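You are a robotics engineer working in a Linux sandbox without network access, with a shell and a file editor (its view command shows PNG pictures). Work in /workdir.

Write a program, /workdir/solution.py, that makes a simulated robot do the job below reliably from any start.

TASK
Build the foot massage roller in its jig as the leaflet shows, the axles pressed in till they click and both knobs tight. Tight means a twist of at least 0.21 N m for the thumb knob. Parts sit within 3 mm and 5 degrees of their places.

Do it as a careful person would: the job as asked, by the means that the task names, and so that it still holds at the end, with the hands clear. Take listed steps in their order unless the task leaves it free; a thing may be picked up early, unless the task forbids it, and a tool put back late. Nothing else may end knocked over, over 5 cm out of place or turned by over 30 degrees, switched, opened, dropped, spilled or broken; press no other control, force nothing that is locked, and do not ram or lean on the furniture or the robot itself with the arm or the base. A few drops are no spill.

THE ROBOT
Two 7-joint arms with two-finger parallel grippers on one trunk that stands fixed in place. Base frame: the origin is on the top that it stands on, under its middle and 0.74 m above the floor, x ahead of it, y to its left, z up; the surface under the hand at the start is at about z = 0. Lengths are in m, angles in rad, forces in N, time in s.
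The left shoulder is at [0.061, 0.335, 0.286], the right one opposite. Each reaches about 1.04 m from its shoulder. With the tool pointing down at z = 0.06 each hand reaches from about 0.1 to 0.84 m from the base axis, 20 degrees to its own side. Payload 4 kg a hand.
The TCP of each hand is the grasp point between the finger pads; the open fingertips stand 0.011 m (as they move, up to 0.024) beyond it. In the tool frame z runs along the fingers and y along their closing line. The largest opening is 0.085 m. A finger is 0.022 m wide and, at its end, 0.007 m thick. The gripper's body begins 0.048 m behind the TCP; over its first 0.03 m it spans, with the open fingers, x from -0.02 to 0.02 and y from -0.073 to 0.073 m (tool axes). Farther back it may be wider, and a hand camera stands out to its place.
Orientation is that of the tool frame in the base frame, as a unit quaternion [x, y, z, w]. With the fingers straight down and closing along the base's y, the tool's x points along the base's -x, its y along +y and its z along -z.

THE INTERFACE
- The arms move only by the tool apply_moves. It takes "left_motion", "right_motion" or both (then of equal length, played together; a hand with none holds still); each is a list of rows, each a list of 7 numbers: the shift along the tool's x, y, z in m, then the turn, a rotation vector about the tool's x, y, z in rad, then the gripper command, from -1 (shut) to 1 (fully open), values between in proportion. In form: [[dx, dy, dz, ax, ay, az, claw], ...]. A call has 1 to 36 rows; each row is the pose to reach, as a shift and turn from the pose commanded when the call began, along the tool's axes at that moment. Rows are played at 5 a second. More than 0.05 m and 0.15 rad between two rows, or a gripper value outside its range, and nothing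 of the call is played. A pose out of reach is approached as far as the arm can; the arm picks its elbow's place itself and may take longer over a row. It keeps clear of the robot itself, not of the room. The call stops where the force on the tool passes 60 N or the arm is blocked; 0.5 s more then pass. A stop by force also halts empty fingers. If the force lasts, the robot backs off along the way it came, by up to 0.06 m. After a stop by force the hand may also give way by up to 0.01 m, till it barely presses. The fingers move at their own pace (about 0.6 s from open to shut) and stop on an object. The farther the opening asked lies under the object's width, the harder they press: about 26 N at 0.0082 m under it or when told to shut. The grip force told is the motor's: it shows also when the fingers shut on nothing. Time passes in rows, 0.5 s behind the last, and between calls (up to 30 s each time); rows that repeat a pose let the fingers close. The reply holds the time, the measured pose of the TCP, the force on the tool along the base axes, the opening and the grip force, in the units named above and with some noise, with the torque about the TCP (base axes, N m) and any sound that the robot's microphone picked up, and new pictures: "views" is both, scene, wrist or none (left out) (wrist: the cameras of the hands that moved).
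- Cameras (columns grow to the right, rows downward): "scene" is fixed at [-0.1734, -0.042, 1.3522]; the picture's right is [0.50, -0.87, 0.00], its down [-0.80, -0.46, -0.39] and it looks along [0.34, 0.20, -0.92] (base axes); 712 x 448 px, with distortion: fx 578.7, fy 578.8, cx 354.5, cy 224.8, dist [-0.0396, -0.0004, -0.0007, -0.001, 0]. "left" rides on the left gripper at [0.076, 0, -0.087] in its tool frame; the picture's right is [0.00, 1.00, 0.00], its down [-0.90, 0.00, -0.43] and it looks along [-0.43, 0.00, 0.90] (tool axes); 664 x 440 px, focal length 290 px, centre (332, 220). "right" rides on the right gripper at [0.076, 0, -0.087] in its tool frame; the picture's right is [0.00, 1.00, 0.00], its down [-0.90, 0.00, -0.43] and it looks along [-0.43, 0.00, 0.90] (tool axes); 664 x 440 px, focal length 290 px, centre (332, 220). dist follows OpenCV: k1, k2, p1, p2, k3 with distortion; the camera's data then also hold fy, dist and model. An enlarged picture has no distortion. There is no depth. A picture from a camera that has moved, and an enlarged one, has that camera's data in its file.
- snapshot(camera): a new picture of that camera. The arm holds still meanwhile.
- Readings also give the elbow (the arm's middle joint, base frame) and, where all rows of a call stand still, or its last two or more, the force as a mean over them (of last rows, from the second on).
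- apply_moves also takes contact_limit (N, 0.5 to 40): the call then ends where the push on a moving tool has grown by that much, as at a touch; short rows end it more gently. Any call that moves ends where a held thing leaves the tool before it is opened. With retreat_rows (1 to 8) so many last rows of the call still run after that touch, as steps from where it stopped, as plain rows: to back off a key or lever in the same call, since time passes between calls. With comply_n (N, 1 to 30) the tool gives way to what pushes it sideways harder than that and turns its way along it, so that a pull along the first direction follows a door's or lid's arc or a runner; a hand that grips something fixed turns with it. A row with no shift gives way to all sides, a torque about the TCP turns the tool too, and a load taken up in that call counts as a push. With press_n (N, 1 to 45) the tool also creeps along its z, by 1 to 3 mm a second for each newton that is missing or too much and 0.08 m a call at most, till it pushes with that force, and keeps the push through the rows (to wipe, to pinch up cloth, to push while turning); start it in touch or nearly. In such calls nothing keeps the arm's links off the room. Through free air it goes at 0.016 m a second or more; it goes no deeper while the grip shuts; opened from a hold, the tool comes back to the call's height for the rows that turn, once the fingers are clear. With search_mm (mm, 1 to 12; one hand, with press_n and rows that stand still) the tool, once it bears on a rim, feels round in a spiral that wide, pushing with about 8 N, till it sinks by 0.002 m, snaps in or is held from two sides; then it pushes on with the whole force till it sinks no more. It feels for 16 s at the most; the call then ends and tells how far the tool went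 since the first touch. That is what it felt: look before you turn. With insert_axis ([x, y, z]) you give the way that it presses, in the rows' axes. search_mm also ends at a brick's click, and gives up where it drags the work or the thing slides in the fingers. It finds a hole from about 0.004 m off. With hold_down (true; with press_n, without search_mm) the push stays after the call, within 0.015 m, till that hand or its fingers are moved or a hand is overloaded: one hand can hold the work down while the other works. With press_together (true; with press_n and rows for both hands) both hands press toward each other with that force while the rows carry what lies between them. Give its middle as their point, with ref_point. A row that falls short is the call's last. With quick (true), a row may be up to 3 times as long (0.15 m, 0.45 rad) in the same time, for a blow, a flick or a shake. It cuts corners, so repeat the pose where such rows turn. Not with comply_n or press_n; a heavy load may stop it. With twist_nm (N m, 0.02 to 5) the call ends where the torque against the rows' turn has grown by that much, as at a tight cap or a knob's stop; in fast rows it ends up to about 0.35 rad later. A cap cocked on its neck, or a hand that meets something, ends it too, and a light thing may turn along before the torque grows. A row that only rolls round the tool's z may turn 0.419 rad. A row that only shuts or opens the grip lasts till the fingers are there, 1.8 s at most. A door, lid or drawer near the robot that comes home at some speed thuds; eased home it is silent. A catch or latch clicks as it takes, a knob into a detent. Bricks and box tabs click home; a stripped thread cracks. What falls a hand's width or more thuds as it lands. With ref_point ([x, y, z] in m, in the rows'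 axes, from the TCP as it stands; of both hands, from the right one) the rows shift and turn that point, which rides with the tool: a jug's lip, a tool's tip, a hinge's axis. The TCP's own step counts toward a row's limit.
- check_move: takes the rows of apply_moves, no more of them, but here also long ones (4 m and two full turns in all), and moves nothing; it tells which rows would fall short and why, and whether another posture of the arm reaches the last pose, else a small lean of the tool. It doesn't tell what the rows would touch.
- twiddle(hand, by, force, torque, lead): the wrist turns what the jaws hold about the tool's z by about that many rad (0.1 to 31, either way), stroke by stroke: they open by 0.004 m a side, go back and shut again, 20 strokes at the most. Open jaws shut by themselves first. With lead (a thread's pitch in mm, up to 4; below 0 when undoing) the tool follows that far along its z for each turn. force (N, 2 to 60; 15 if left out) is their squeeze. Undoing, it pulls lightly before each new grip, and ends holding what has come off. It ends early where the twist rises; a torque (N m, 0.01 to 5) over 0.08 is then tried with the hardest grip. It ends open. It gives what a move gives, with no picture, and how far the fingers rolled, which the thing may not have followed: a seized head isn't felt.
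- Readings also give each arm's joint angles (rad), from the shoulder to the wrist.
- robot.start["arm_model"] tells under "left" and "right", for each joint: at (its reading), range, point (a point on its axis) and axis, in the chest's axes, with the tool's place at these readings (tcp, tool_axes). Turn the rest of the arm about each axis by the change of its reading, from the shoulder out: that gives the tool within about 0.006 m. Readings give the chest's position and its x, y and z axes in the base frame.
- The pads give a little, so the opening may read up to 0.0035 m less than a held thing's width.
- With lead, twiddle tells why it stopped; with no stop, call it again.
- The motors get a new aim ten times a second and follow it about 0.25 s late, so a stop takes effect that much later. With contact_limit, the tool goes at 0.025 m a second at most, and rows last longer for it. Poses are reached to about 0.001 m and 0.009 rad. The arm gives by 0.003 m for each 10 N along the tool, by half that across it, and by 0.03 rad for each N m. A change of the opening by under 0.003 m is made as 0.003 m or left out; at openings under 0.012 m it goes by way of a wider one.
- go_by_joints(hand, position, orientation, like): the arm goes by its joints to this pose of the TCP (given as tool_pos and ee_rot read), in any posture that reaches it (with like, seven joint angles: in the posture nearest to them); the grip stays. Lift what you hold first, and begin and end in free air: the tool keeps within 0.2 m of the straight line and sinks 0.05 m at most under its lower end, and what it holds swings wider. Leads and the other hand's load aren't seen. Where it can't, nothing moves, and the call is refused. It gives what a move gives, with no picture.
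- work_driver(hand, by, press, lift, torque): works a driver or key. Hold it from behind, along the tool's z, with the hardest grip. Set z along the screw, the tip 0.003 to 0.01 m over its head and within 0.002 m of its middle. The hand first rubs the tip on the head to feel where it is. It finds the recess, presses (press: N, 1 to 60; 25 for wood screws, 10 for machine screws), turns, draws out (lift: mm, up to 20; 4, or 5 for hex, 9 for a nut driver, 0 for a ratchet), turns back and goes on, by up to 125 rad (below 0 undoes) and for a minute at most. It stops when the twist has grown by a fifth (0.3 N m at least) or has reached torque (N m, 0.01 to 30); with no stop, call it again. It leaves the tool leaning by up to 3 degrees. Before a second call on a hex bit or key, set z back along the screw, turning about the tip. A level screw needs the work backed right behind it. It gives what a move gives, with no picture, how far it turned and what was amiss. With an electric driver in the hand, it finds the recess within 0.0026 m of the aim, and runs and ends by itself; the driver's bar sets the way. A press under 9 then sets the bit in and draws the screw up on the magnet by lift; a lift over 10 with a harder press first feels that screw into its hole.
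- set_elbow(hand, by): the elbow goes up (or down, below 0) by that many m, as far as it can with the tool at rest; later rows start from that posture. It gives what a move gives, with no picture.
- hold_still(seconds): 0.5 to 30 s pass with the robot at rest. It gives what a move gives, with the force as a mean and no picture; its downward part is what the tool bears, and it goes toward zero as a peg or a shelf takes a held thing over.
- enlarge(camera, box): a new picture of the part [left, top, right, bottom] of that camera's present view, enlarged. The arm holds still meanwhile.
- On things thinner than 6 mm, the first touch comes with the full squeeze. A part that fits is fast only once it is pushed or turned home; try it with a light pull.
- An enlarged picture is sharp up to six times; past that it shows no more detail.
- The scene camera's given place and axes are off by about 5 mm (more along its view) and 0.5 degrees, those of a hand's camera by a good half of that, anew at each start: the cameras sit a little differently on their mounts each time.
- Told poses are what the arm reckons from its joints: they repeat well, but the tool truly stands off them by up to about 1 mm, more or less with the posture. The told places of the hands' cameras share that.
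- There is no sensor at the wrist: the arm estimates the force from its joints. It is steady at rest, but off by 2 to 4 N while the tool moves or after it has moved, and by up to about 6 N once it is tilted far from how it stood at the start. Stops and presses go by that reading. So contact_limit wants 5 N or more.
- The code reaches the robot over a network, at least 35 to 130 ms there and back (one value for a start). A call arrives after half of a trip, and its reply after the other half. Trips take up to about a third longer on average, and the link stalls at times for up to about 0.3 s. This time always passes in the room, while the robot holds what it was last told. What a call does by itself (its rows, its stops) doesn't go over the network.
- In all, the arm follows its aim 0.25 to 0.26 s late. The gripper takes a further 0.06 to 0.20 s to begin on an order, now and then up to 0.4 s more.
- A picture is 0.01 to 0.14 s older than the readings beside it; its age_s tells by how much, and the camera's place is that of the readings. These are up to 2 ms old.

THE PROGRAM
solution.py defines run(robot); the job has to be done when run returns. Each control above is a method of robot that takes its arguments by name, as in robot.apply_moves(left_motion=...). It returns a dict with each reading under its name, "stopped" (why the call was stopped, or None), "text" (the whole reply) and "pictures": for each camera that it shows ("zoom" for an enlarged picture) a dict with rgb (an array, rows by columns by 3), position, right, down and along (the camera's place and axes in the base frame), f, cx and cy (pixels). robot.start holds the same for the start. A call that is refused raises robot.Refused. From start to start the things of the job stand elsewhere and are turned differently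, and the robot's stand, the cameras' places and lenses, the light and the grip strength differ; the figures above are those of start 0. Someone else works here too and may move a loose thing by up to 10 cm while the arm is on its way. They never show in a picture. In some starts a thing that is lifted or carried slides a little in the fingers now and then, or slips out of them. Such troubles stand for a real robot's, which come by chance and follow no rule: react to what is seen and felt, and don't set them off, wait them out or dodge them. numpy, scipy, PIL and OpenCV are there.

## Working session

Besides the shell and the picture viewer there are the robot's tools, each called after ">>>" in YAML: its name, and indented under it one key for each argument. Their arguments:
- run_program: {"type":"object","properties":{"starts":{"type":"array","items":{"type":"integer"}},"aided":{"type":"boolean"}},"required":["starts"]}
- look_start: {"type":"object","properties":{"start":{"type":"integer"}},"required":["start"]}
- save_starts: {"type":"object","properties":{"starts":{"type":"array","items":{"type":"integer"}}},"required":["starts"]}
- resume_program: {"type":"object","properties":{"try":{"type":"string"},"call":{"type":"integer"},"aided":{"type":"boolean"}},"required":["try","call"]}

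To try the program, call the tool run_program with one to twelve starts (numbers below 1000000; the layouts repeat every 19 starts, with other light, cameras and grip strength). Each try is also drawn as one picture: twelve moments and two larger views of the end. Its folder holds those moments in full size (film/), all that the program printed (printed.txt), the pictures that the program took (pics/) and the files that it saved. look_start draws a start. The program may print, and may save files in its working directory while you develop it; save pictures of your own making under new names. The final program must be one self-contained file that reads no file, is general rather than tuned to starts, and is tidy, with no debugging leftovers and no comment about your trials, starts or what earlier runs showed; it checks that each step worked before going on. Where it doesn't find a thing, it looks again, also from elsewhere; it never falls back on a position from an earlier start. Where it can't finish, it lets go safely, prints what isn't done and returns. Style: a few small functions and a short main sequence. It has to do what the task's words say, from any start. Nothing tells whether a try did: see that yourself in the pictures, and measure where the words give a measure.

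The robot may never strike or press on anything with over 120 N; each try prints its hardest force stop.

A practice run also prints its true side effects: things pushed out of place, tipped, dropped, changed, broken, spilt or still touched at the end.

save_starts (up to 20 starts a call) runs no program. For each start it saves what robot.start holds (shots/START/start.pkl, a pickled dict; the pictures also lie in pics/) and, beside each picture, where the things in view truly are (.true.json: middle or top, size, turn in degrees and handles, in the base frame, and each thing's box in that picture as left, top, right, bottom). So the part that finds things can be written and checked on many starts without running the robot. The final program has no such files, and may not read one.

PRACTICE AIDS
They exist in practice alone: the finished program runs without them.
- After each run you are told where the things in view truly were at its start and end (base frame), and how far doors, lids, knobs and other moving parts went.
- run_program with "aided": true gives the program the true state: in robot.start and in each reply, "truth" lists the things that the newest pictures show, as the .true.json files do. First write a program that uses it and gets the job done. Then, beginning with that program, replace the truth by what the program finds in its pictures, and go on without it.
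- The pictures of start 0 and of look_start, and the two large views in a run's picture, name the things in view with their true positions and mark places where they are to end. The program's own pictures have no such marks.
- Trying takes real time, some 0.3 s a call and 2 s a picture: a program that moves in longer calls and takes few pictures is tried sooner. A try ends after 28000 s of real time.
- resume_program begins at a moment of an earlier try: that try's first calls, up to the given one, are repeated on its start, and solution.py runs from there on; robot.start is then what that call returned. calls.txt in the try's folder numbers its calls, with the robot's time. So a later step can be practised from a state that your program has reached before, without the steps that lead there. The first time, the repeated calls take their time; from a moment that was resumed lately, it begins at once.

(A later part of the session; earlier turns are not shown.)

```bash
cd /workdir && ls && wc -l src/*.py && cat src/a_geom.py src/b_see.py
```

```text
dev
keep
mk.sh
old
pics
runs
shots
solution.py
src
start0
  166 src/a_geom.py
  304 src/b_see.py
  174 src/c_hand.py
  127 src/d_plan.py
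  347 src/e_job.py
 1118 total
"""Build the foot massage roller in its jig.

Each hand first measures the jig with its own camera. From then on all places are in the jig's frame: the origin is
on the table under the middle of the base panel, y runs along that panel and z is up. Lengths are in m.
"""
from contextlib import suppress
from dataclasses import dataclass, replace
from itertools import product

import cv2
import numpy as np
from numpy.linalg import norm
from scipy import ndimage
from scipy.optimize import least_squares
from scipy.spatial.transform import Rotation as Rot

UP = np.array([0.0, 0.0, 1.0])

# The kit
BOARD_TOP, BASE_TOP, PANEL_REST, ROD_TOP = 0.014, 0.030, 0.042, 0.166
AXLE_HOLES = np.array([[0.011, y, 0] for y in (0.046, 0, -0.046)])
ROD_HOLES = np.array([[-0.004, y, 0] for y in (0.094, -0.094)])
PANEL_HOLES = np.vstack([AXLE_HOLES, ROD_HOLES])
AXLE_TOP, COLLAR_TOP = 0.151, 0.033
PITCH, TIGHT = 1.25, 0.38  # the rods' thread in mm, the knobs' twist in N m

# What stands fast, as upright blocks: x, y, half sizes along x and y, radius added to them, top
FLOORS = [(0, 0, 9, 9, 0, 0), (0.085, 0, 0.155, 0.42, 0, BOARD_TOP)]
HOLDERS = ([(0, 0, 0.04, 0.096, 0, 0.026), (0, 0, 0.015, 0.127, 0, 0.026), (0.055, -0.265, 0.018, 0.088, 0, 0.03)]  # jig, rack
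           + [(0.145, y, 0.036, 0.005, 0, 0.026) for y in (-0.071, 0.071)])  # the loose panel's rests
RODS = [(x, y, 0, 0, 0.004, ROD_TOP) for x, y, _ in ROD_HOLES]
PEGS = ([(0.14, y, 0, 0, 0.004, 0.03) for y in (-0.22, -0.3)]
        + [(x, 0.176 + 0.068 * k, 0, 0, 0.004, 0.025) for x in (-0.03, 0.05, 0.13) for k in range(4)])
LEAFLET = [(0.455 + 0.03 * max(k - 1, 0), 0, 0.2, 0.26, 0, 0.075 * k) for k in range(5)]

# The robot
EYE = np.array([0.076, 0, -0.087])
FINGERTIP, WRIST, UPPER_ARM, FOREARM = 0.024, 0.31, 0.42, 0.314
SLIDE = 0.009  # how much lower a part may hang that has slid in the fingers
CLEAR = 0.21  # a TCP at this height passes over everything on the board
PLAYS = 0.016, 0.006  # by how much the fingers open wider than a part: as a rule, and where there is no room
HEADINGS = np.arange(24) * np.pi / 12
LEANS = np.radians([0] + [side * lean for lean in (8, 16, 24, 33, 45, 58, 74, 90, 106, 122, 135, 148) for side in (1, -1)])


class Stuck(Exception):
    """The job cannot go on."""


@dataclass(eq=False)
class Shape:
    """A kind of part. Heights run along its axis from its middle; an axle's middle is that of its collar."""
    name: str
    foot: float
    top: float
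    width: float
    hold: float  # the height at which the fingers take it
    rings: list  # (height, radius) of the circles whose hull is its wooden or brass outline


def mirrored(*rings):
    return [(side * height, radius) for height, radius in rings for side in (1, -1)]


STUDDED = Shape("studded roller", 0.0177, 0.0177, 0.036, 0, mirrored((0.0177, 0.0138), (0.0144, 0.0168), (0.0094, 0.0182)))
RIBBED = Shape("ribbed roller", 0.0133, 0.0133, 0.036, 0, mirrored((0.0133, 0.0135), (0.0085, 0.018)))
KNOB = Shape("knob", 0.011, 0.011, 0.03, 0, [(0.0073, 0.0134), (0.002, 0.0144), (-0.0113, 0.0142)])
SLEEVE = Shape("sleeve", 0.055, 0.055, 0.02, 0.03, mirrored((0.055, 0.0095)))
AXLE = Shape("axle", 0.0125, 0.1195, 0.01, 0.062, mirrored((0.0012, 0.008)))
PANEL = Shape("panel", 0.008, 0.008, 0.052, -0.001, [])
ROLLERS, REVERSIBLE = (STUDDED, RIBBED), (STUDDED, RIBBED, SLEEVE)
PANEL_LENGTH, SHAFT = 0.226, [(-0.0125, 0.004), (0.118, 0.004)]


@dataclass(eq=False)
class Part:
    shape: Shape
    middle: np.ndarray
    frame: Rot = Rot.identity()
    pale: bool = False
    fall: float = 0.0  # how far it still slides down its post when the fingers let go here

    @property
    def axis(self):
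        return self.frame.apply(UP)

    def seated(self):
        return replace(self, middle=self.middle - self.fall * UP, fall=0.0)

    def ends(self):
        return self.middle - self.axis * self.shape.foot, self.middle + self.axis * self.shape.top

    def corners(self):
        x = self.shape.width / 2 + 0.003 * (self.shape is not PANEL)
        y = PANEL_LENGTH / 2 if self.shape is PANEL else x
        return self.middle + self.frame.apply(list(product((-x, x), (-y, y), (-self.shape.foot, self.shape.top))))

    def blocks(self):
        """Upright round blocks, like those of the fixtures, that cover the part."""
        radius, (a, b) = self.shape.width / 2, self.ends()
        if self.shape is PANEL:
            a, b = b + self.frame.apply([[0, -0.11, 0], [0, 0.11, 0]])
        top, length = max(a[2], b[2]) + norm(self.axis[:2]) * radius, norm((b - a)[:2])
        inset = unit((b - a)[:2]) * min(length / 2, 0.8 * radius)
        return [(*spot, 0, 0, radius, top) for spot in np.linspace(a[:2] + inset, b[:2] - inset, 1 + int(length / radius))]


BASE = Part(PANEL, (BASE_TOP - PANEL.top) * UP, pale=True)


# ---------------------------------------------------------------- geometry

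def unit(v):
    return v / np.maximum(norm(v, axis=-1, keepdims=True), 1e-12)


def wrap(angle):
    return (angle + np.pi) % (2 * np.pi) - np.pi


def bearing(v):
    return np.arctan2(v[..., 1], v[..., 0])


def corner(a, b, c):
    """A triangle's angle between its sides a and b."""
    return np.arccos(np.clip((a ** 2 + b ** 2 - c ** 2) / (2 * a * b), -1, 1))


def swing(a, b):
    """The shortest turn that takes direction a to b."""
    c = np.cross(a, b)
    return Rot.from_rotvec(unit(c) * np.arctan2(norm(c), a @ b))


def along(axis):
    """A frame with its z on this axis and its y level."""
    return Rot.from_euler("ZY", [np.arctan2(axis[1], axis[0]), np.arctan2(norm(axis[:2]), axis[2])])


def tool(heading, lean=0.0):
    """The tool pointing down with its camera toward heading, and the wrist leaning that way."""
    return Rot.from_euler("ZYX", np.stack(np.broadcast_arrays(heading, lean, np.pi), axis=-1))


def at_height(p, z):
    return np.array([p[0], p[1], z])


def lying(shape, floor, heading):
    """A part on its side over this point of a floor. An axle rests on its collar and its tip."""
    axis = laid([0, 0, heading], [1, 0, 0], -0.025 * (shape is AXLE))
    return Part(shape, floor + max(0.475 * shape.width, 0.008) * UP, along(axis))


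def box(block):
    """The corners of the box round a block."""
    middle, half = np.array(block[:2]), np.array(block[2:4]) + block[4] + 0.002
    return np.array(list(product(*zip(middle - half, middle + half), (BOARD_TOP, block[5]))))


def laid(pose, points, z):
    """Points of a flat thing that lies at (x, y, yaw) and this height."""
    return Rot.from_euler("z", pose[2]).apply(points) + at_height(pose, z)


# ---------------------------------------------------------------- seeing

class View:
    """A picture of a hand's camera, placed by what that hand knows of its camera's mount and of the jig."""

    def __init__(self, picture, mount, jig=np.zeros(3), gain=None, known=()):
        self.picture, self.rgb, self.f, self.known = picture, picture["rgb"], picture["f"], known
        axes = np.column_stack([picture[k] for k in ("right", "down", "along")])
        back, sag = Rot.from_euler("z", -jig[2]), at_height(mount[6:], 0)
        self.eye = back.apply(picture["position"] + axes @ mount[:3] + np.cross(UP, sag) * EYE[2] - at_height(jig, 0))
        self.axes = (back * Rot.from_rotvec(sag)).as_matrix() @ axes @ Rot.from_rotvec(mount[3:6]).as_matrix()
        self.middle = np.array([picture["cx"], picture["cy"]]) - 0.5
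        self.size = np.array(self.rgb.shape[1::-1])
        if gain is not None:
            self.sort_colours(gain)

    def sort_colours(self, gain):
        """Map the wood or brass and the steel. Seen at a slant, glossy wood looks grey, and needs a wider map."""
        log = np.log(cv2.GaussianBlur((self.rgb * gain).astype(np.float32), (0, 0), 0.8) + 4)
        self.red, yellow = log[..., 0] - log[..., 1], log[..., 1] - log[..., 2]
        self.pale = yellow - 1.4 * self.red
        wood = (self.red > -0.06) & (self.red + yellow > 0.14)
        grey, dull = (self.red > -0.085) & ~wood, log[..., 1] < np.percentile(log[..., 1], 75) - 0.15
        holder = grey & dull & np.any([self.cover(box(block)) for block in HOLDERS], axis=0)
        self.explained = self.explain(self.filled(wood & (self.pale > 0.03)), (wood | grey) & ~holder)
        self.wood, self.glossy, self.steel = (self.depth_in(mask & ~holder) for mask in (wood, self.red > -0.06, grey))

    def cover(self, corners):
        """The pixels of a box, as far as it lies before the camera."""
        points, blank = np.linspace(corners[:, None], corners, 12), np.zeros(self.size[::-1], np.uint8)
        u = self.pixels(points[self.depth(points) > 0.01]).round().astype(np.int32)
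        return cv2.fillConvexPoly(blank, cv2.convexHull(u), 1) if len(u) else blank

    def explain(self, pale, anything):
        """The pixels that have the colour of a rod, the leaflet or a known part that should be there."""
        things = [(box(block), True, False) for block in RODS + LEAFLET[:1]]
        things += [(part.corners(), pale if part.pale else anything, part.shape is PANEL) for part in self.known]
        explained = 0 * pale
        for corners, colour, hides in sorted(things, key=lambda thing: thing[0][:, 2].max()):
            cover = self.cover(corners)
            explained = explained & ~(cover * hides) | cover & colour
        return cv2.dilate(cv2.medianBlur(explained, 3), np.ones((3, 3)))

    def filled(self, mask):
        mask = cv2.medianBlur(mask.astype(np.uint8), 3)
        _, labels, stats, _ = cv2.connectedComponentsWithStats(1 - mask)
        return mask | (stats[labels, cv2.CC_STAT_AREA] < (0.015 * self.f / self.eye[2]) ** 2)

    def depth_in(self, mask):
        """By how many pixels each pixel lies inside the mask's edge; zero where the picture is explained."""
        mask = self.filled(mask)
        inside, outside = (cv2.distanceTransform(m & ~self.explained, cv2.DIST_L2, 5).clip(0.5, 999) for m in (mask, 1 - mask))
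        return cv2.GaussianBlur(inside - outside, (0, 0), 1)

    def depth(self, points):
        return (points - self.eye) @ self.axes[:, 2]

    def pixels(self, points):
        d = (points - self.eye) @ self.axes
        return d[..., :2] / np.maximum(d[..., 2:], 1e-3) * self.f + self.middle

    def on_level(self, pixels, z):
        rays = (pixels - self.middle) / self.f @ self.axes[:, :2].T + self.axes[:, 2]
        return self.eye + rays * (z - self.eye[2]) / np.minimum(rays[..., 2:], -1e-3)

    def shows(self, points):
        """Whether the points are in the picture and not behind the open fingers."""
        u = self.pixels(points)
        right, down = np.moveaxis((u - self.middle) / self.f, -1, 0)
        return np.all((u > 5) & (u < self.size - 6), axis=-1) & ((down < 0.14) | (abs(right) < 0.28) & (down < 0.55))

    def is_open(self, points):
        """Whether the points are in the picture where nothing known explains it."""
        return self.sample(self.explained, points, beyond=1) == 0

    def sample(self, image, points, beyond=0):
        u = self.pixels(points)
        return ndimage.map_coordinates(image, [u[..., 1], u[..., 0]], order=1, cval=beyond)

    def inside(self, stuff, points):
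        """By how many mm the points lie inside the named map."""
        return self.sample(getattr(self, stuff), points) * 1000 * self.depth(points) / self.f


def dark_spots(view):
    """The pixels of what looks like holes in a panel."""
    red = cv2.GaussianBlur(view.rgb[..., 0].astype(np.float32), (0, 0), 0.6) + 1
    k = int(view.f * 0.02 / view.eye[2]) | 1
    around = cv2.morphologyEx(red, cv2.MORPH_CLOSE, cv2.getStructuringElement(cv2.MORPH_ELLIPSE, (k, k)))
    weight = np.clip((0.8 - red / around) / 0.4, 0, 1)
    labels, n = ndimage.label(ndimage.binary_dilation(weight > 0.5))
    area = ndimage.sum(weight, labels, range(1, n + 1)) / k ** 2
    keep = 1 + np.flatnonzero((area > 0.06) & (area < 0.9))
    return np.array(ndimage.center_of_mass(weight, labels, keep)).reshape(-1, 2)[:, ::-1]


def hole_rows(view, z):
    """The (x, y, yaw) of each panel whose top is at this height, with its number of empty rod holes."""
    points = view.on_level(dark_spots(view), z)
    rows = []
    for a, b in zip(*np.nonzero(abs(norm(points[:, None] - points, axis=2) - 0.092) < 0.007)):
        yaw = bearing(points[a] - points[b]) - np.pi / 2
        pose = at_height((points[a] + points[b]) / 2 - laid([0, 0, yaw], AXLE_HOLES[1], 0), wrap(yaw))
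        miss = norm(laid(pose, PANEL_HOLES, z)[:, None] - points, axis=2).min(1)
        between = laid(pose, AXLE_HOLES / 2 - [0.01, 0, 0], z)
        red, blue = (view.sample(view.rgb[..., k], between) for k in (0, 2))
        if miss[1] < 0.002 and np.all(red > 1.3 * blue):
            rows.append((pose, np.sum(miss[3:] < 0.008)))
    return sorted(rows, key=lambda row: row[0][0])


def hole_misses(view, spots, holes):
    d = view.pixels(holes)[:, None] - spots
    return d[range(len(d)), norm(d, axis=2).argmin(1)].ravel()


def fit_holes(misses, x):
    """The x with the least misses in pixels, and their typical size."""
    for scale in (6, 2, 0.5):
        fit = least_squares(misses, x, loss="cauchy", f_scale=scale, x_scale=0.003)
        x = fit.x
    return x, np.percentile(abs(fit.fun), 75)


def fit_mount(views, jig, panel):
    """Fit the camera's mount (shift, turn, the wrist's sag: 8 numbers), the jig (3) and the loose panel (3)."""
    spots = [dark_spots(view) for view in views]

    def misses(x):
        holes = np.vstack([laid(x[8:11], AXLE_HOLES, BASE_TOP), laid(x[11:], PANEL_HOLES, PANEL_REST)])
        seen = [hole_misses(View(view.picture, x[:8]), s, holes) for view, s in zip(views, spots)]
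        return np.concatenate([x[:3] * 30, x[3:8] * 20, *seen])

    return fit_holes(misses, np.r_[np.zeros(8), jig, panel])


def outline(rings, middle, axis, eye):
    """Evenly spaced points on the outline of a round thing as seen from eye."""
    height, radius = np.array(rings).T
    ray, turn = unit(middle - eye), np.linspace(0, 2 * np.pi, 33)[:, None]
    side = unit(np.array([-ray[2], 0, ray[0]]))
    normals = np.cos(turn) * side + np.sin(turn) * np.cross(ray, side) - ray * radius.max() / norm(middle - eye)
    across = normals - np.outer(normals @ axis, axis)
    k = np.argmax(np.outer(normals @ axis, height) + np.outer(norm(across, axis=1), radius), axis=1)
    corners = middle + np.outer(height[k], axis) + unit(across) * radius[k, None]
    run = np.r_[0, np.cumsum(norm(np.diff(corners, axis=0), axis=1))]
    return np.column_stack([np.interp(np.arange(96) / 96 * run[-1], run, c) for c in corners.T])


def outlines(views, part, middle, axis):
    """For each view and piece of the part, the map that shows it and its outline. A standing shaft only mirrors the board."""
    pieces = [("glossy" if part.shape is SLEEVE else "wood", part.shape.rings)]
    pieces += [("steel", SHAFT)] if part.shape is AXLE and part.axis[2] < 0.9 else []
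    return [(view, stuff, outline(rings, middle, axis, view.eye)) for view in views for stuff, rings in pieces]


def fit_outline(views, part, freedoms=np.eye(6)):
    """Move the part till its outline lies on the edge in the views. A freedom is a shift of its middle and of its axis."""
    start, moves = np.r_[part.middle, part.axis], freedoms * np.repeat([0.001, 0.001 / max(part.shape.top, 0.02)], 3)

    def misses(x):
        pose = start + x @ moves
        return np.hstack([view.inside(stuff, rim) for view, stuff, rim in outlines(views, part, pose[:3], unit(pose[3:]))])

    x, steps = np.zeros(len(moves)), np.eye(len(moves))
    for scale in (8, 6, 4, 3, 2, 2, 2, 2):
        miss = misses(x)
        slope = np.column_stack([misses(x + 0.3 * step) - miss for step in steps]) / 0.3
        weighted = slope.T / (1 + (miss / scale) ** 2) ** 2
        x -= np.linalg.solve(weighted @ slope + 0.5 * steps, weighted @ miss)
    pose = start + x @ moves
    return replace(part, middle=pose[:3], frame=along(pose[3:]))


def carve(views, centre, stuff, z):
    """A grid at this height round centre, and where on it the views agree on something new that lies on the table."""
    steps = np.arange(-0.28, 0.28, 0.002)
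    grid = centre + np.stack(np.meshgrid(steps, steps, z, indexing="ij"), -1)[:, :, 0]
    sight = np.array([view.shows(grid) & view.is_open(grid) for view in views])
    found = np.array([view.inside(stuff, grid) > -3 for view in views]) & sight
    ground = np.any([view.sample(view.red, grid) < -0.08 for view in views] & sight & ~found, axis=0)
    return grid, (found.sum(0) >= np.maximum(2, 0.5 * sight.sum(0))) & ~ground, ndimage.uniform_filter(1.0 * ground, 35) > 0.25


def wood_spots(views, centre):
    """The places near centre where something wooden stands out from the table, the low fixtures or the top panel."""
    spots = []
    for z, radius in ((0.019, 0.0055), (0.032, 0.0038), (0.047, 0.0055), (ROD_TOP, 0.0055)):
        grid, solid, on_table = carve(views, centre, "wood", z)
        solid &= (z < ROD_TOP) | np.all(abs(grid) < [PANEL.width / 2, PANEL_LENGTH / 2, 1], axis=-1)
        thick = ndimage.gaussian_filter(ndimage.distance_transform_edt(solid), 1) * 0.002
        for spot in grid[(thick == ndimage.maximum_filter(thick, 11)) & (thick > radius) & on_table]:
            if np.all(abs(spot - centre) < [0.21, 0.17, 1]) and all(norm((spot - other)[:2]) > 0.02 for other in spots):
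                spots.append(spot)
    return spots


def fallen_guesses(views, centre, shape):
    """The likeliest places of a sleeve or an axle that lies near centre, each as a list of guesses."""
    stuff, radius = ("steel", 3) if shape is AXLE else ("glossy", 9)
    points = np.vstack([grid[solid & on_table] for grid, solid, on_table in
                        (carve(views, centre, stuff, z) for z in np.arange(0.007, 0.06, 0.0065))])
    if len(points) < 30:
        return []
    a, b = np.random.default_rng(0).choice(points, (2, 50000))
    a, b = (p[abs(norm(a - b, axis=1) - 0.08) < 0.04] for p in (a, b))
    middles, axes = (a + b) / 2, unit(a - b)
    lines = middles[:, None] + axes[:, None] * np.linspace(-0.05, 0.05, 11)[:, None]
    cost, found = sum(abs(view.inside(stuff, lines) / radius - 1).clip(0, 2).mean(1) for view in views) / len(views), []
    while len(found) < 3 and cost.min(initial=1) < 0.85:
        middle, axis = middles[cost.argmin()], axes[cost.argmin()]
        found.append([Part(shape, middle + way * (shift + (shape.foot - shape.top) / 2), along(way))
                      for shift in (0, -0.015, 0.015) for way in (axis, -axis)])
        cost[norm(middles - middle, axis=1) < 0.05] = 1
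    return found


def misfit(views, part, details=True):
    """How badly the part explains the views, in about mm of outline."""
    rims = outlines(views, part, part.middle, part.axis)
    miss = np.array([view.inside(stuff, rim) for view, stuff, rim in rims])
    free = np.array([view.is_open(rim - 0.15 * (rim - rim.mean(0))) for view, _, rim in rims])
    cost, on_edge = np.where(free, abs(miss.clip(-3, 2)), 1).mean(), free & (abs(miss) < 2.5)
    if not details:
        return cost
    if on_edge.mean() < 0.3 or part.middle[2] < 0:
        return np.inf
    ripple = np.median(abs(miss - ndimage.gaussian_filter1d(miss, 2, mode="wrap"))[on_edge]) * (part.shape is not STUDDED)
    return cost + 3 * max(ripple - 0.15, 0) + np.mean([wrong_end(view, part) for view in views])


def wrong_end(view, part):
    """From 0 to 1, how much the view speaks against the end that it should see: a roller's bore or some brass."""
    facing = unit(view.eye - part.middle) @ part.axis
    ring = part.frame.apply(tool(HEADINGS).apply([1, 0, 0]))
    end = part.ends()[int(facing > 0)]
    if part.shape is KNOB:
        brass = np.mean(view.sample(view.pale, end + 0.0056 * ring if facing < -0.3 else face(view, part)) > 0.25)
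        return 1 - brass if facing < -0.3 else min(4 * brass, 1)
    if part.shape is AXLE:
        return max(0.6 - 2 * np.mean(view.sample(view.pale, part.middle + 0.006 * ring) > 0.25), 0)
    if part.shape in ROLLERS and abs(facing) > 0.5:
        bore, rim = (np.median(view.sample(view.rgb[..., 0], end + radius * ring)) for radius in (0.0035, 0.009))
        return np.clip(3 * (bore / (rim + 1) - 0.7), 0, 1)
    return 0


def face(view, part):
    """Points that the view sees well inside the part's outline."""
    rim = outline(part.shape.rings, part.middle, part.axis, view.eye)
    return part.middle + (rim - part.middle) * np.resize([0.3, 0.55, 0.8], (len(rim), 1))


def guesses_at(spot):
    axes = [UP, -UP] + [laid([0, 0, turn], [1, 0, 0], 0) for turn in np.arange(8) * np.pi / 4]
    return [Part(AXLE, at_height(spot, BASE_TOP))] + [
        Part(shape, spot + ((shape.foot if axis[2] else shape.width / 2) - 0.011) * UP, along(axis))
        for shape, ways in ((STUDDED, axes[1:6]), (RIBBED, axes[1:6]), (SLEEVE, axes[:1]), (KNOB, axes)) for axis in ways]


def identify(views, guesses):
    """The misfit of the part that best explains these close views, and that part."""
    part = min((fit_outline(views, guess) for guess in guesses), key=lambda fit: misfit(views, fit))
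    part = fit_outline(views, part)
    part.pale = part.shape in ROLLERS and np.median([v.sample(v.pale, face(v, part)) for v in views]) > 0.03
    return misfit(views, part), at_rest(part)


def at_rest(part):
    """A part that nearly stands or lies on the table or the board, made to do so exactly."""
    shape, axis = part.shape, -part.axis if part.shape in REVERSIBLE and part.axis[2] < 0 else part.axis
    if shape is AXLE and axis[2] > 0.9:
        return replace(part, frame=along(UP))
    for floor in (at_height(part.middle, 0), at_height(part.middle, BOARD_TOP)):
        for exact in (Part(shape, floor + shape.foot * UP, along(axis * UP + 0.0)), lying(shape, floor, bearing(axis))):
            if norm(exact.axis - axis) < min(0.17, 0.006 / shape.top) and norm(exact.middle - part.middle) < 0.004:
                return replace(exact, pale=part.pale)
    return replace(part, frame=along(axis))


def find_panel(views):
    """The loose panel, by its five holes, or None."""
    rows = [(z, *row) for view in views for z in (PANEL_REST, BASE_TOP, 2 * PANEL.top) for row in hole_rows(view, z)]
    for z, pose in [(z, pose) for z, pose, rod_holes in rows if rod_holes == 2]:
        seen = [(view, dark_spots(view)) for view in views if view.shows(at_height(pose, z))]

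        def misses(x):
            holes = Rot.from_euler("xyz", x[3:]).apply(PANEL_HOLES + PANEL.top * UP) + x[:3]
            return np.concatenate([x[3:5] * 20, *(hole_misses(view, spots, holes) for view, spots in seen)])

        x, miss = fit_holes(misses, np.r_[pose[:2], z - PANEL.top, 0, 0, pose[2]])
        if seen and miss < 0.8 and 0 < x[2] < 0.06:
            return Part(PANEL, x[:3], Rot.from_euler("xyz", x[3:]), True)
    return None


def find_again(view, part):
    """The part as this view shows it, or None if it is no longer at its place."""
    seen = find_panel([view]) if part.shape is PANEL else fit_outline([view], part, np.eye(6)[:2])
    if seen and norm(seen.middle - part.middle) < 0.007 and (part.shape is PANEL or misfit([view], seen, False) < 1.5):
        return replace(seen, middle=(seen.middle + part.middle) / 2)
    return None
```

```bash
cd /workdir && cat src/c_hand.py src/d_plan.py
```

```text
# ---------------------------------------------------------------- one arm

class Hand:
    def __init__(self, robot, side, known):
        self.robot, self.side, self.sign, self.known = robot, side, 1 if side == "left" else -1, known
        self.mount, self.jig, self.gain, self.width = np.zeros(8), np.zeros(3), None, 0.085
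        self.clicks, self.barred = 0, []
        self.read(robot.start)

    def read(self, reply):
        back, origin = Rot.from_euler("z", -self.jig[2]), at_height(self.jig, 0)
        self.reply, self.gap, joints = reply, reply[self.side + "_finger_gap"], reply[self.side + "_joint angles"]
        self.shoulder, self.other_shoulder = back.apply([[0.06, y * self.sign, 0.286] for y in (0.33, -0.33)] - origin)
        self.pos = back.apply(reply[self.side + "_tool_pos"] - origin)
        self.rot = back * Rot.from_quat(reply[self.side + "_ee_rot"])
        self.twist, self.roll = joints[2], -self.sign * joints[6]
        self.clicks += "snap" in reply["text"] or "click" in reply["text"]
        self.parked = False
        return reply

    def rows(self, poses):
        back, rows, last = self.rot.inv(), [], np.zeros(3)
        for pos, rot in poses:
            turn = (back * rot).as_rotvec()
            last = turn - 2 * np.pi * unit(turn) * (norm(turn - last) > np.pi)
            rows.append(np.r_[back.apply(pos - self.pos), last, self.width / 0.0425 - 1].tolist())
        return {self.side + "_motion": rows}

    def play(self, poses, **options):
        """Go through the poses; False if the move was stopped or fell short."""
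        for batch in (poses[k:k + 36] for k in range(0, len(poses), 36)):
            if self.read(self.robot.apply_moves(**self.rows(batch), **options))["stopped"] or norm(self.pos - batch[-1][0]) > 0.02:
                return False
        return True

    def could_play(self, poses):
        return "fall short" not in self.robot.check_move(**self.rows(poses))["text"]

    def posture(self, pos, rot):
        """With the elbow up: the way from shoulder to wrist, the wrist's bend and its roll."""
        out = pos - WRIST * rot.apply(UP) - self.shoulder
        dip = corner(FOREARM, norm(out, axis=-1, keepdims=True), UPPER_ARM)
        forearm = (rot.inv() * Rot.from_rotvec(unit(np.cross(UP, out)) * dip)).apply(unit(out))
        return out, np.arccos(forearm[..., 2].clip(-1, 1)), bearing(forearm)

    def strain(self, pos, rot):
        """A cost for each pose that passes 20 where the arm is at a limit or was barred before."""
        out, bend, roll = self.posture(pos, rot)
        reach, ahead = norm(out, axis=-1), np.sum(out * unit((pos - self.shoulder) * [1, 1, 0]), axis=-1)
        margins = [reach - 0.245, 0.725 - reach, ahead - 0.1, (2.04 - bend) / 5, (bend - 0.25) / 5, (2.95 - abs(roll)) / 12]
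        margins += [norm((p - self.other_shoulder)[..., :2], axis=-1) - room for p, room in ((pos, 0.11), (self.shoulder + out, 0.135))]
        barred = sum((norm(pos - p, axis=-1) < 0.04) * (2 + 20 * ((rot * r.inv()).magnitude() < 0.35)) for p, r in self.barred)
        return 20 * np.exp(-np.min(margins, axis=0) / 0.008) + 0.2 * abs(roll) + barred

    def polar(self, pos, rot, roll=None):
        """A pose as bearing and distance from the shoulder, height, heading (unwound like the last joint) and lean."""
        lean, out = swing(-UP, rot.apply(UP)), pos - self.shoulder
        wrist, _, usual_roll = self.posture(pos, rot)
        near = bearing(wrist) + (usual_roll if roll is None else roll)
        heading = near + wrap(bearing((lean.inv() * rot).apply([1, 0, 0])) - near)
        return np.r_[bearing(out), norm(out[:2]), pos[2], heading, lean.as_rotvec()]

    def route(self, pos, rot):
        """The way round the shoulder to a pose, kept off the leaflet and rolling the way that the last joint can go."""
        a, b = self.polar(self.pos, self.rot, self.roll), self.polar(pos, rot)
        d, bound = b - a, [max(self.pos[0], pos[0], self.shoulder[0] + 0.3), np.inf, np.inf]
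        n = 1 + int(max(norm(d[:3] * [max(a[1], b[1]), 1, 1]) / 0.045, (abs(d[3]) + norm(d[4:])) / 0.14))
        return [(np.minimum(laid([*self.shoulder[:2], v[0]], [v[1], 0, 0], v[2]), bound), Rot.from_rotvec(v[4:]) * tool(v[3]))
                for v in np.linspace(a, b, n + 1)[1:]]

    def travel(self, pos, rot):
        return self.play(self.route(pos, rot))

    def untwist(self):
        """Bring the elbow back up where the upper arm has wound itself round."""
        if abs(self.twist) > 0.6:
            self.rise(CLEAR + 0.05)
            out, bend, roll = self.posture(self.pos, self.rot)
            like = [-self.sign * bearing(out), np.arccos(unit(out)[2]) - corner(UPPER_ARM, norm(out), FOREARM), 0,
                    np.pi - corner(UPPER_ARM, FOREARM, norm(out)), 0, bend, -self.sign * roll]
            with suppress(self.robot.Refused):
                self.read(self.robot.go_by_joints(hand=self.side, position=self.reply[self.side + "_tool_pos"],
                                                  orientation=self.reply[self.side + "_ee_rot"], like=np.array(like).tolist()))

    def go_empty(self, pos, rot):
        self.rise()
        self.untwist()
        if self.pos[2] < CLEAR - 0.015:
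            raise Stuck("an arm cannot rise")
        return self.travel(pos, rot)

    def line(self, pos, rot, step=0.03, **options):
        turn = (self.rot.inv() * rot).as_rotvec()
        n = 1 + int(max(norm(pos - self.pos) / step, norm(turn) / 0.14))
        return self.play([(self.pos + (pos - self.pos) * t, self.rot * Rot.from_rotvec(turn * t))
                          for t in np.arange(1, n + 1) / n], **options)

    def settle(self, pos, rot, drop=0.0):
        """Correct the pose till the point that far below the TCP stands right."""
        point = rot.inv().apply(-drop * UP)
        for _ in range(5):
            miss = pos + rot.apply(point) - self.pos - self.rot.apply(point)
            if norm(miss * [1, 1, 0.4]) < 0.0006:
                break
            self.line(self.pos + 0.7 * miss, self.rot)

    def grip(self, width):
        self.width = width
        self.play([(self.pos, self.rot)] * 2)

    def sink(self, z):
        self.line(at_height(self.pos, z), self.rot, 0.004, contact_limit=8)

    def press(self, force, rows, **options):
        self.play([(self.pos, self.rot)] * rows, press_n=force, insert_axis=self.rot.inv().apply(-UP).tolist(), **options)

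    def holds(self, shape):
        return abs(self.gap - shape.width + 0.001) < 0.004

    def above(self, pos, z):
        """The place over pos at height z, kept off the arm's own base."""
        out = (pos - self.shoulder) * [1, 1, 0]
        return at_height(self.shoulder, z) + unit(out) * np.maximum(norm(out, axis=-1, keepdims=True), 0.15)

    def rise(self, z=CLEAR):
        return self.pos[2] > z - 0.003 or self.line(self.above(self.pos, z), self.rot)

    def park(self):
        self.go_empty(self.shoulder + [0.2, 0.36 * self.sign, 0.06], tool(self.sign + np.clip(self.roll, -2, 2)))
        self.parked = True

    def look_from(self, eye, target):
        """Bring the camera to eye, or as near as the arm lets it, and take a view of the target."""
        out = eye - self.shoulder
        eye = laid([*self.shoulder[:2], bearing(out)], [np.clip(norm(out[:2]), 0.18, 0.55), 0, 0], eye[2])
        rots = Rot.concatenate([swing(rot.apply([-0.2, 0, 0.98]), unit(target - eye)) * rot for rot in tool(HEADINGS)])
        places = eye - rots.apply(EYE)
        turns = np.array([self.polar(*pose)[3] for pose in zip(places, rots)]) - self.polar(self.pos, self.rot, self.roll)[3]
        k = np.argmin(self.strain(places, rots) + 0.3 * abs(turns))
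        self.rise()
        self.width = 0.085
        self.go_empty(places[k], rots[k])
        return self.look()

    def look(self):
        picture = self.robot.snapshot(camera=self.side)["pictures"][self.side]
        return View(picture, self.mount, self.jig, self.gain, self.known())

    def look_closely(self, wide, point, span):
        """Enlarge the present wide view to about span round the point."""
        share = span * wide.f / wide.depth(point) / wide.size[1]
        half = wide.size / 2 * np.clip(share, 1 / 6, 0.9)
        middle = np.clip(wide.pixels(point), half, wide.size - half)
        reply = self.robot.enlarge(camera=self.side, box=[int(v) for v in (*(middle - half), *(middle + half))])
        return View(reply["pictures"]["zoom"], self.mount, self.jig, self.gain, self.known())

    def calibrate(self, jig, panel):
        """Measure the camera's mount, its colours and the jig from four sides; returns the panel's (x, y, yaw)."""
        out, way, views = at_height((jig + panel) / 2, 0) - self.shoulder, np.copysign(1, self.roll), []
        for roll, z, aside in ((2.4, 0.22, 0), (0.8, 0.32, 0.1), (-0.8, 0.22, 0), (-2.4, 0.32, -0.1)):
            distance = np.clip(norm(out[:2]), 0.25, 0.79 - 0.6 * z)
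            self.go_empty(laid([*self.shoulder[:2], bearing(out)], [distance, way * aside, 0], z), tool(bearing(out) + way * roll))
            self.play([(self.pos, self.rot)])
            views.append(self.look())
        x, miss = fit_mount(views, jig, panel)
        if miss > 0.6:
            return None
        board = laid(x[8:11], np.linspace([0.075, -0.12, 0], [0.075, 0.12, 0], 30), BOARD_TOP)
        blue = np.array([np.median(np.hstack([v.sample(v.rgb[..., k], board[v.shows(board)]) for v in views])) for k in range(3)])
        self.mount, self.jig, self.gain = x[:8], x[8:11], [0.86, 1, 1.08] * (blue[1] / blue)
        self.read(self.reply)
        return x[11:]


# ---------------------------------------------------------------- planning

def gripper_balls(width):
    """Balls (x, y, z, radius) that fill the gripper at this opening, in the tool's axes."""
    pad = width / 2
    tip = np.sqrt(0.057 ** 2 - (pad - 0.005) ** 2) - 0.0325
    finger = [(0.008, pad + 0.0035, tip - 0.0035, 0.0035), (0.007, pad + 0.005, tip - 0.017, 0.005),
              (0.005, pad + 0.01, tip - 0.033, 0.009), (0.012, pad + 0.005, tip - 0.05, 0.008),
              (0.004, pad + 0.021, tip - 0.052, 0.011), (0.006, 0.058, -0.075, 0.014), (0.008, 0.018, -0.078, 0.02)]
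    balls = [(a * x, b * y, z, r) for x, y, z, r in finger for a in (1, -1) for b in (1, -1)]
    return np.array(balls + [(0.08, 0, -0.1, 0.032)] + [(0, 0, -z, 0.047) for z in (0.125, 0.18, 0.24, WRIST)])


def distances(points, blocks):
    """From each point to each block."""
    off = abs(points[..., None, :2] - blocks[:, :2]) - blocks[:, 2:4]
    aside = norm(np.maximum(off, 0), axis=-1) + np.minimum(off.max(-1), 0) - blocks[:, 4]
    return np.maximum(aside, points[..., None, 2] - blocks[:, 5])


def grasps(part):
    """The tool's poses on a part: places and quaternions, by the way it is held and by turns that keep that hold."""
    shift, lean, heading = np.array(list(product((0, -0.04, 0.04) if part.shape is AXLE else [0], LEANS, HEADINGS))).T
    if part.shape is PANEL:
        shift, lean, heading = np.zeros(2), np.zeros(2), np.array([0.5, -0.5]) * np.pi
    rots = part.frame * tool(heading, lean)
    depth = 0.0165 + 0.0065 * abs(np.sin(2 * lean)) + 0.003 * abs(np.sin(lean)) * (part.shape is AXLE)
    places = part.middle + np.outer(part.shape.hold + shift, part.axis) - rots.apply(UP) * depth[:, None]
    return np.hstack([places, rots.as_quat()]).reshape(-1, 1 if part.shape is PANEL else len(HEADINGS), 7)


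def carry_height(shape):
    return CLEAR + shape.foot + shape.hold


def pose_costs(hands, poses, width, height, blocks):
    """The cost of each hand in each pose and at this height over it: infinite if out of reach or without room."""
    flat = poses.reshape(-1, 7)
    axes, costs = Rot.from_quat(flat[:, 3:]).as_matrix(), np.full((len(hands), len(flat)), np.inf)
    usable = (axes[:, 2, 2] < -0.48) & (abs(axes[:, 2, 1]) < 0.3)
    if usable.any():
        places, axes, balls = flat[usable, :3], axes[usable], gripper_balls(width)
        near = blocks[distances(at_height(places.mean(0), 0), blocks) < 0.15 + blocks[:, 5]]
        room = (distances(places[:, None] + balls[:, :3] @ axes.mT, near) - balls[:, 3:]).min(1)
        tight, rots = 20 * np.exp(-room.clip(-0.01) / 0.0015).sum(1), Rot.from_matrix(axes)
        cost = tight + [np.maximum(hand.strain(places, rots), hand.strain(hand.above(places, height), rots)) for hand in hands]
        costs[:, usable] = np.where(cost < 20, cost, np.inf) + 4 * norm(axes[:, :2, 2], axis=1) + 10 * abs(axes[:, 2, 1])
    return costs.reshape(len(hands), *poses.shape[:2])


def grasp_costs(hands, part, play, blocks):
    return pose_costs(hands, grasps(part), part.shape.width + play, carry_height(part.shape), blocks)


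def resting_places(shape, blocks):
    """Free places on the board where a part can be stood or laid to be taken anew."""
    spots = [np.array([x, y, BOARD_TOP]) for x in (0.01, 0.078, 0.14, 0.205) for y in np.arange(-5, 6) * 0.0695]
    standing = [Part(shape, spot + shape.foot * UP) for spot in spots]
    on_side = [lying(shape, spot - laid([0, 0, turn], [shape.hold, 0, 0], 0), turn) for spot in spots for turn in HEADINGS[::6]]
    places = [] if shape is PANEL else on_side if shape is AXLE else standing + on_side
    return [place for place in places if np.all(abs(np.array(place.ends()) - [0.08, 0, 0]) < [0.15, 0.39, 1])
            and distances(np.linspace(*place.ends(), 5) * [1, 1, 0], blocks[blocks[:, 5] > BOARD_TOP]).min() > shape.width / 2 + 0.014]


@dataclass
class Move:
    """One carry. A grasp is the hold's index and the turn's index into grasps()."""
    hand: Hand
    part: Part
    opening: float
    source: tuple  # (the part by the end that is to be up, grasp)
    target: tuple  # (where it goes, grasp)
    refuge: tuple  # (where it can be put down if it doesn't go in, grasp)


def plan(hands, parts, goal, blocks, play):
    """The first carry of the cheapest way to bring one of the parts to goal (None: to any resting place)."""
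    shape = parts[0].shape
    ends = (1, -1) if shape in REVERSIBLE else (1,)
    sources = [(part, part if end > 0 else replace(part, frame=along(-part.axis))) for part in parts for end in ends]
    nodes = sources + [(None, place) for place in resting_places(shape, blocks(None)) + [goal] * bool(goal)]
    cost = np.array([grasp_costs(hands, place, play if own else 0.008, blocks(own)) for own, place in nodes])
    cost[[place.axis[2] > 0.9 for _, place in nodes], :, len(LEANS):] = np.inf
    if goal and shape is KNOB:
        cost[-1, :, 1:] = np.inf
    best, n, middles = cost.min(-1), len(sources), np.array([place.middle for _, place in nodes])
    both = best[:, None] + best[n:] + 4 + 4 * norm(middles[:, None] - middles[n:], axis=2)[..., None, None]
    step, to_go = both.min((2, 3)), np.array([np.inf if goal and place is not goal else 0 for _, place in nodes[n:]])
    for _ in range(3):
        to_go = np.minimum(to_go, (step[n:] + to_go).min(1, initial=np.inf))
    total = both[:n] + to_go[:, None, None] + [[1.5 * hand.parked] for hand in hands]
    if not np.isfinite(total).any():
        return None
    a, b, hand, hold = np.unravel_index(total.argmin(), total.shape)
    refuges = [k for k in range(n, len(nodes) - 1) if np.isfinite(best[k, hand, hold])]
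    c = min(refuges, key=lambda k: best[k, hand, hold] + to_go[k - n], default=a)
    stations = [(nodes[k][1], (hold, cost[k, hand, hold].argmin())) for k in (a, b + n, c)]
    return Move(hands[hand], nodes[a][0], shape.width + play, *stations)


def pushes(hands, part, blocks):
    """The pushes with shut fingers that bring a part to where it can be taken: cost, hand, first and last pose."""
    corners, body, walls = part.corners(), np.array(part.blocks()), blocks[len(FLOORS):]
    middle, lengthwise = corners.mean(0), bearing(corners[2 if part.shape is PANEL else 1] - corners[0])
    heading, lean, aside = np.array(list(product(HEADINGS[::2], (0, 0.45, -0.45), (0, 0.006, -0.006)))).T
    for turn, length in product(lengthwise + HEADINGS[::6], (0.04, 0.08, 0.14, 0.2)):
        way, rots = laid([0, 0, turn], [1, 0, 0], 0), tool(turn + heading, lean)
        tips = middle + way * (np.min((corners - middle) @ way) - 0.016) + np.outer(aside, np.cross(UP, way))
        places = tips - rots.apply(FINGERTIP * UP) + np.outer(0.006 * abs(lean) - 0.002, UP)
        shifts = np.linspace(0 * way, length * way, 10)
        room = distances(body[:, :3] + shifts[:, None], walls).min(1) - part.shape.width / 2
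        if np.all(room > np.minimum(room[0], 0) - 0.003):
            poses = np.array([np.hstack([places + shift, rots.as_quat()]) for shift in shifts])
            cost = pose_costs(hands, poses, 0, CLEAR, blocks).max(1) + 20 * length + 300 * abs(aside)
            cost += pose_costs(hands, poses[:1], 0, CLEAR, body)[:, 0]
            moved = replace(part, middle=part.middle + shifts[-1])
            cost += min(grasp_costs(hands, moved, PLAYS[0], blocks).min(), 40 - 200 * room[-1].min())
            hand, k = np.unravel_index(cost.argmin(), cost.shape)
            if np.isfinite(cost[hand, k]):
                yield cost[hand, k], hands[hand], poses[0, k], poses[-1, k]


def tool_pose(part, grasp):
    pose = grasps(part)[grasp]
    return pose[:3], Rot.from_quat(pose[3:])
```

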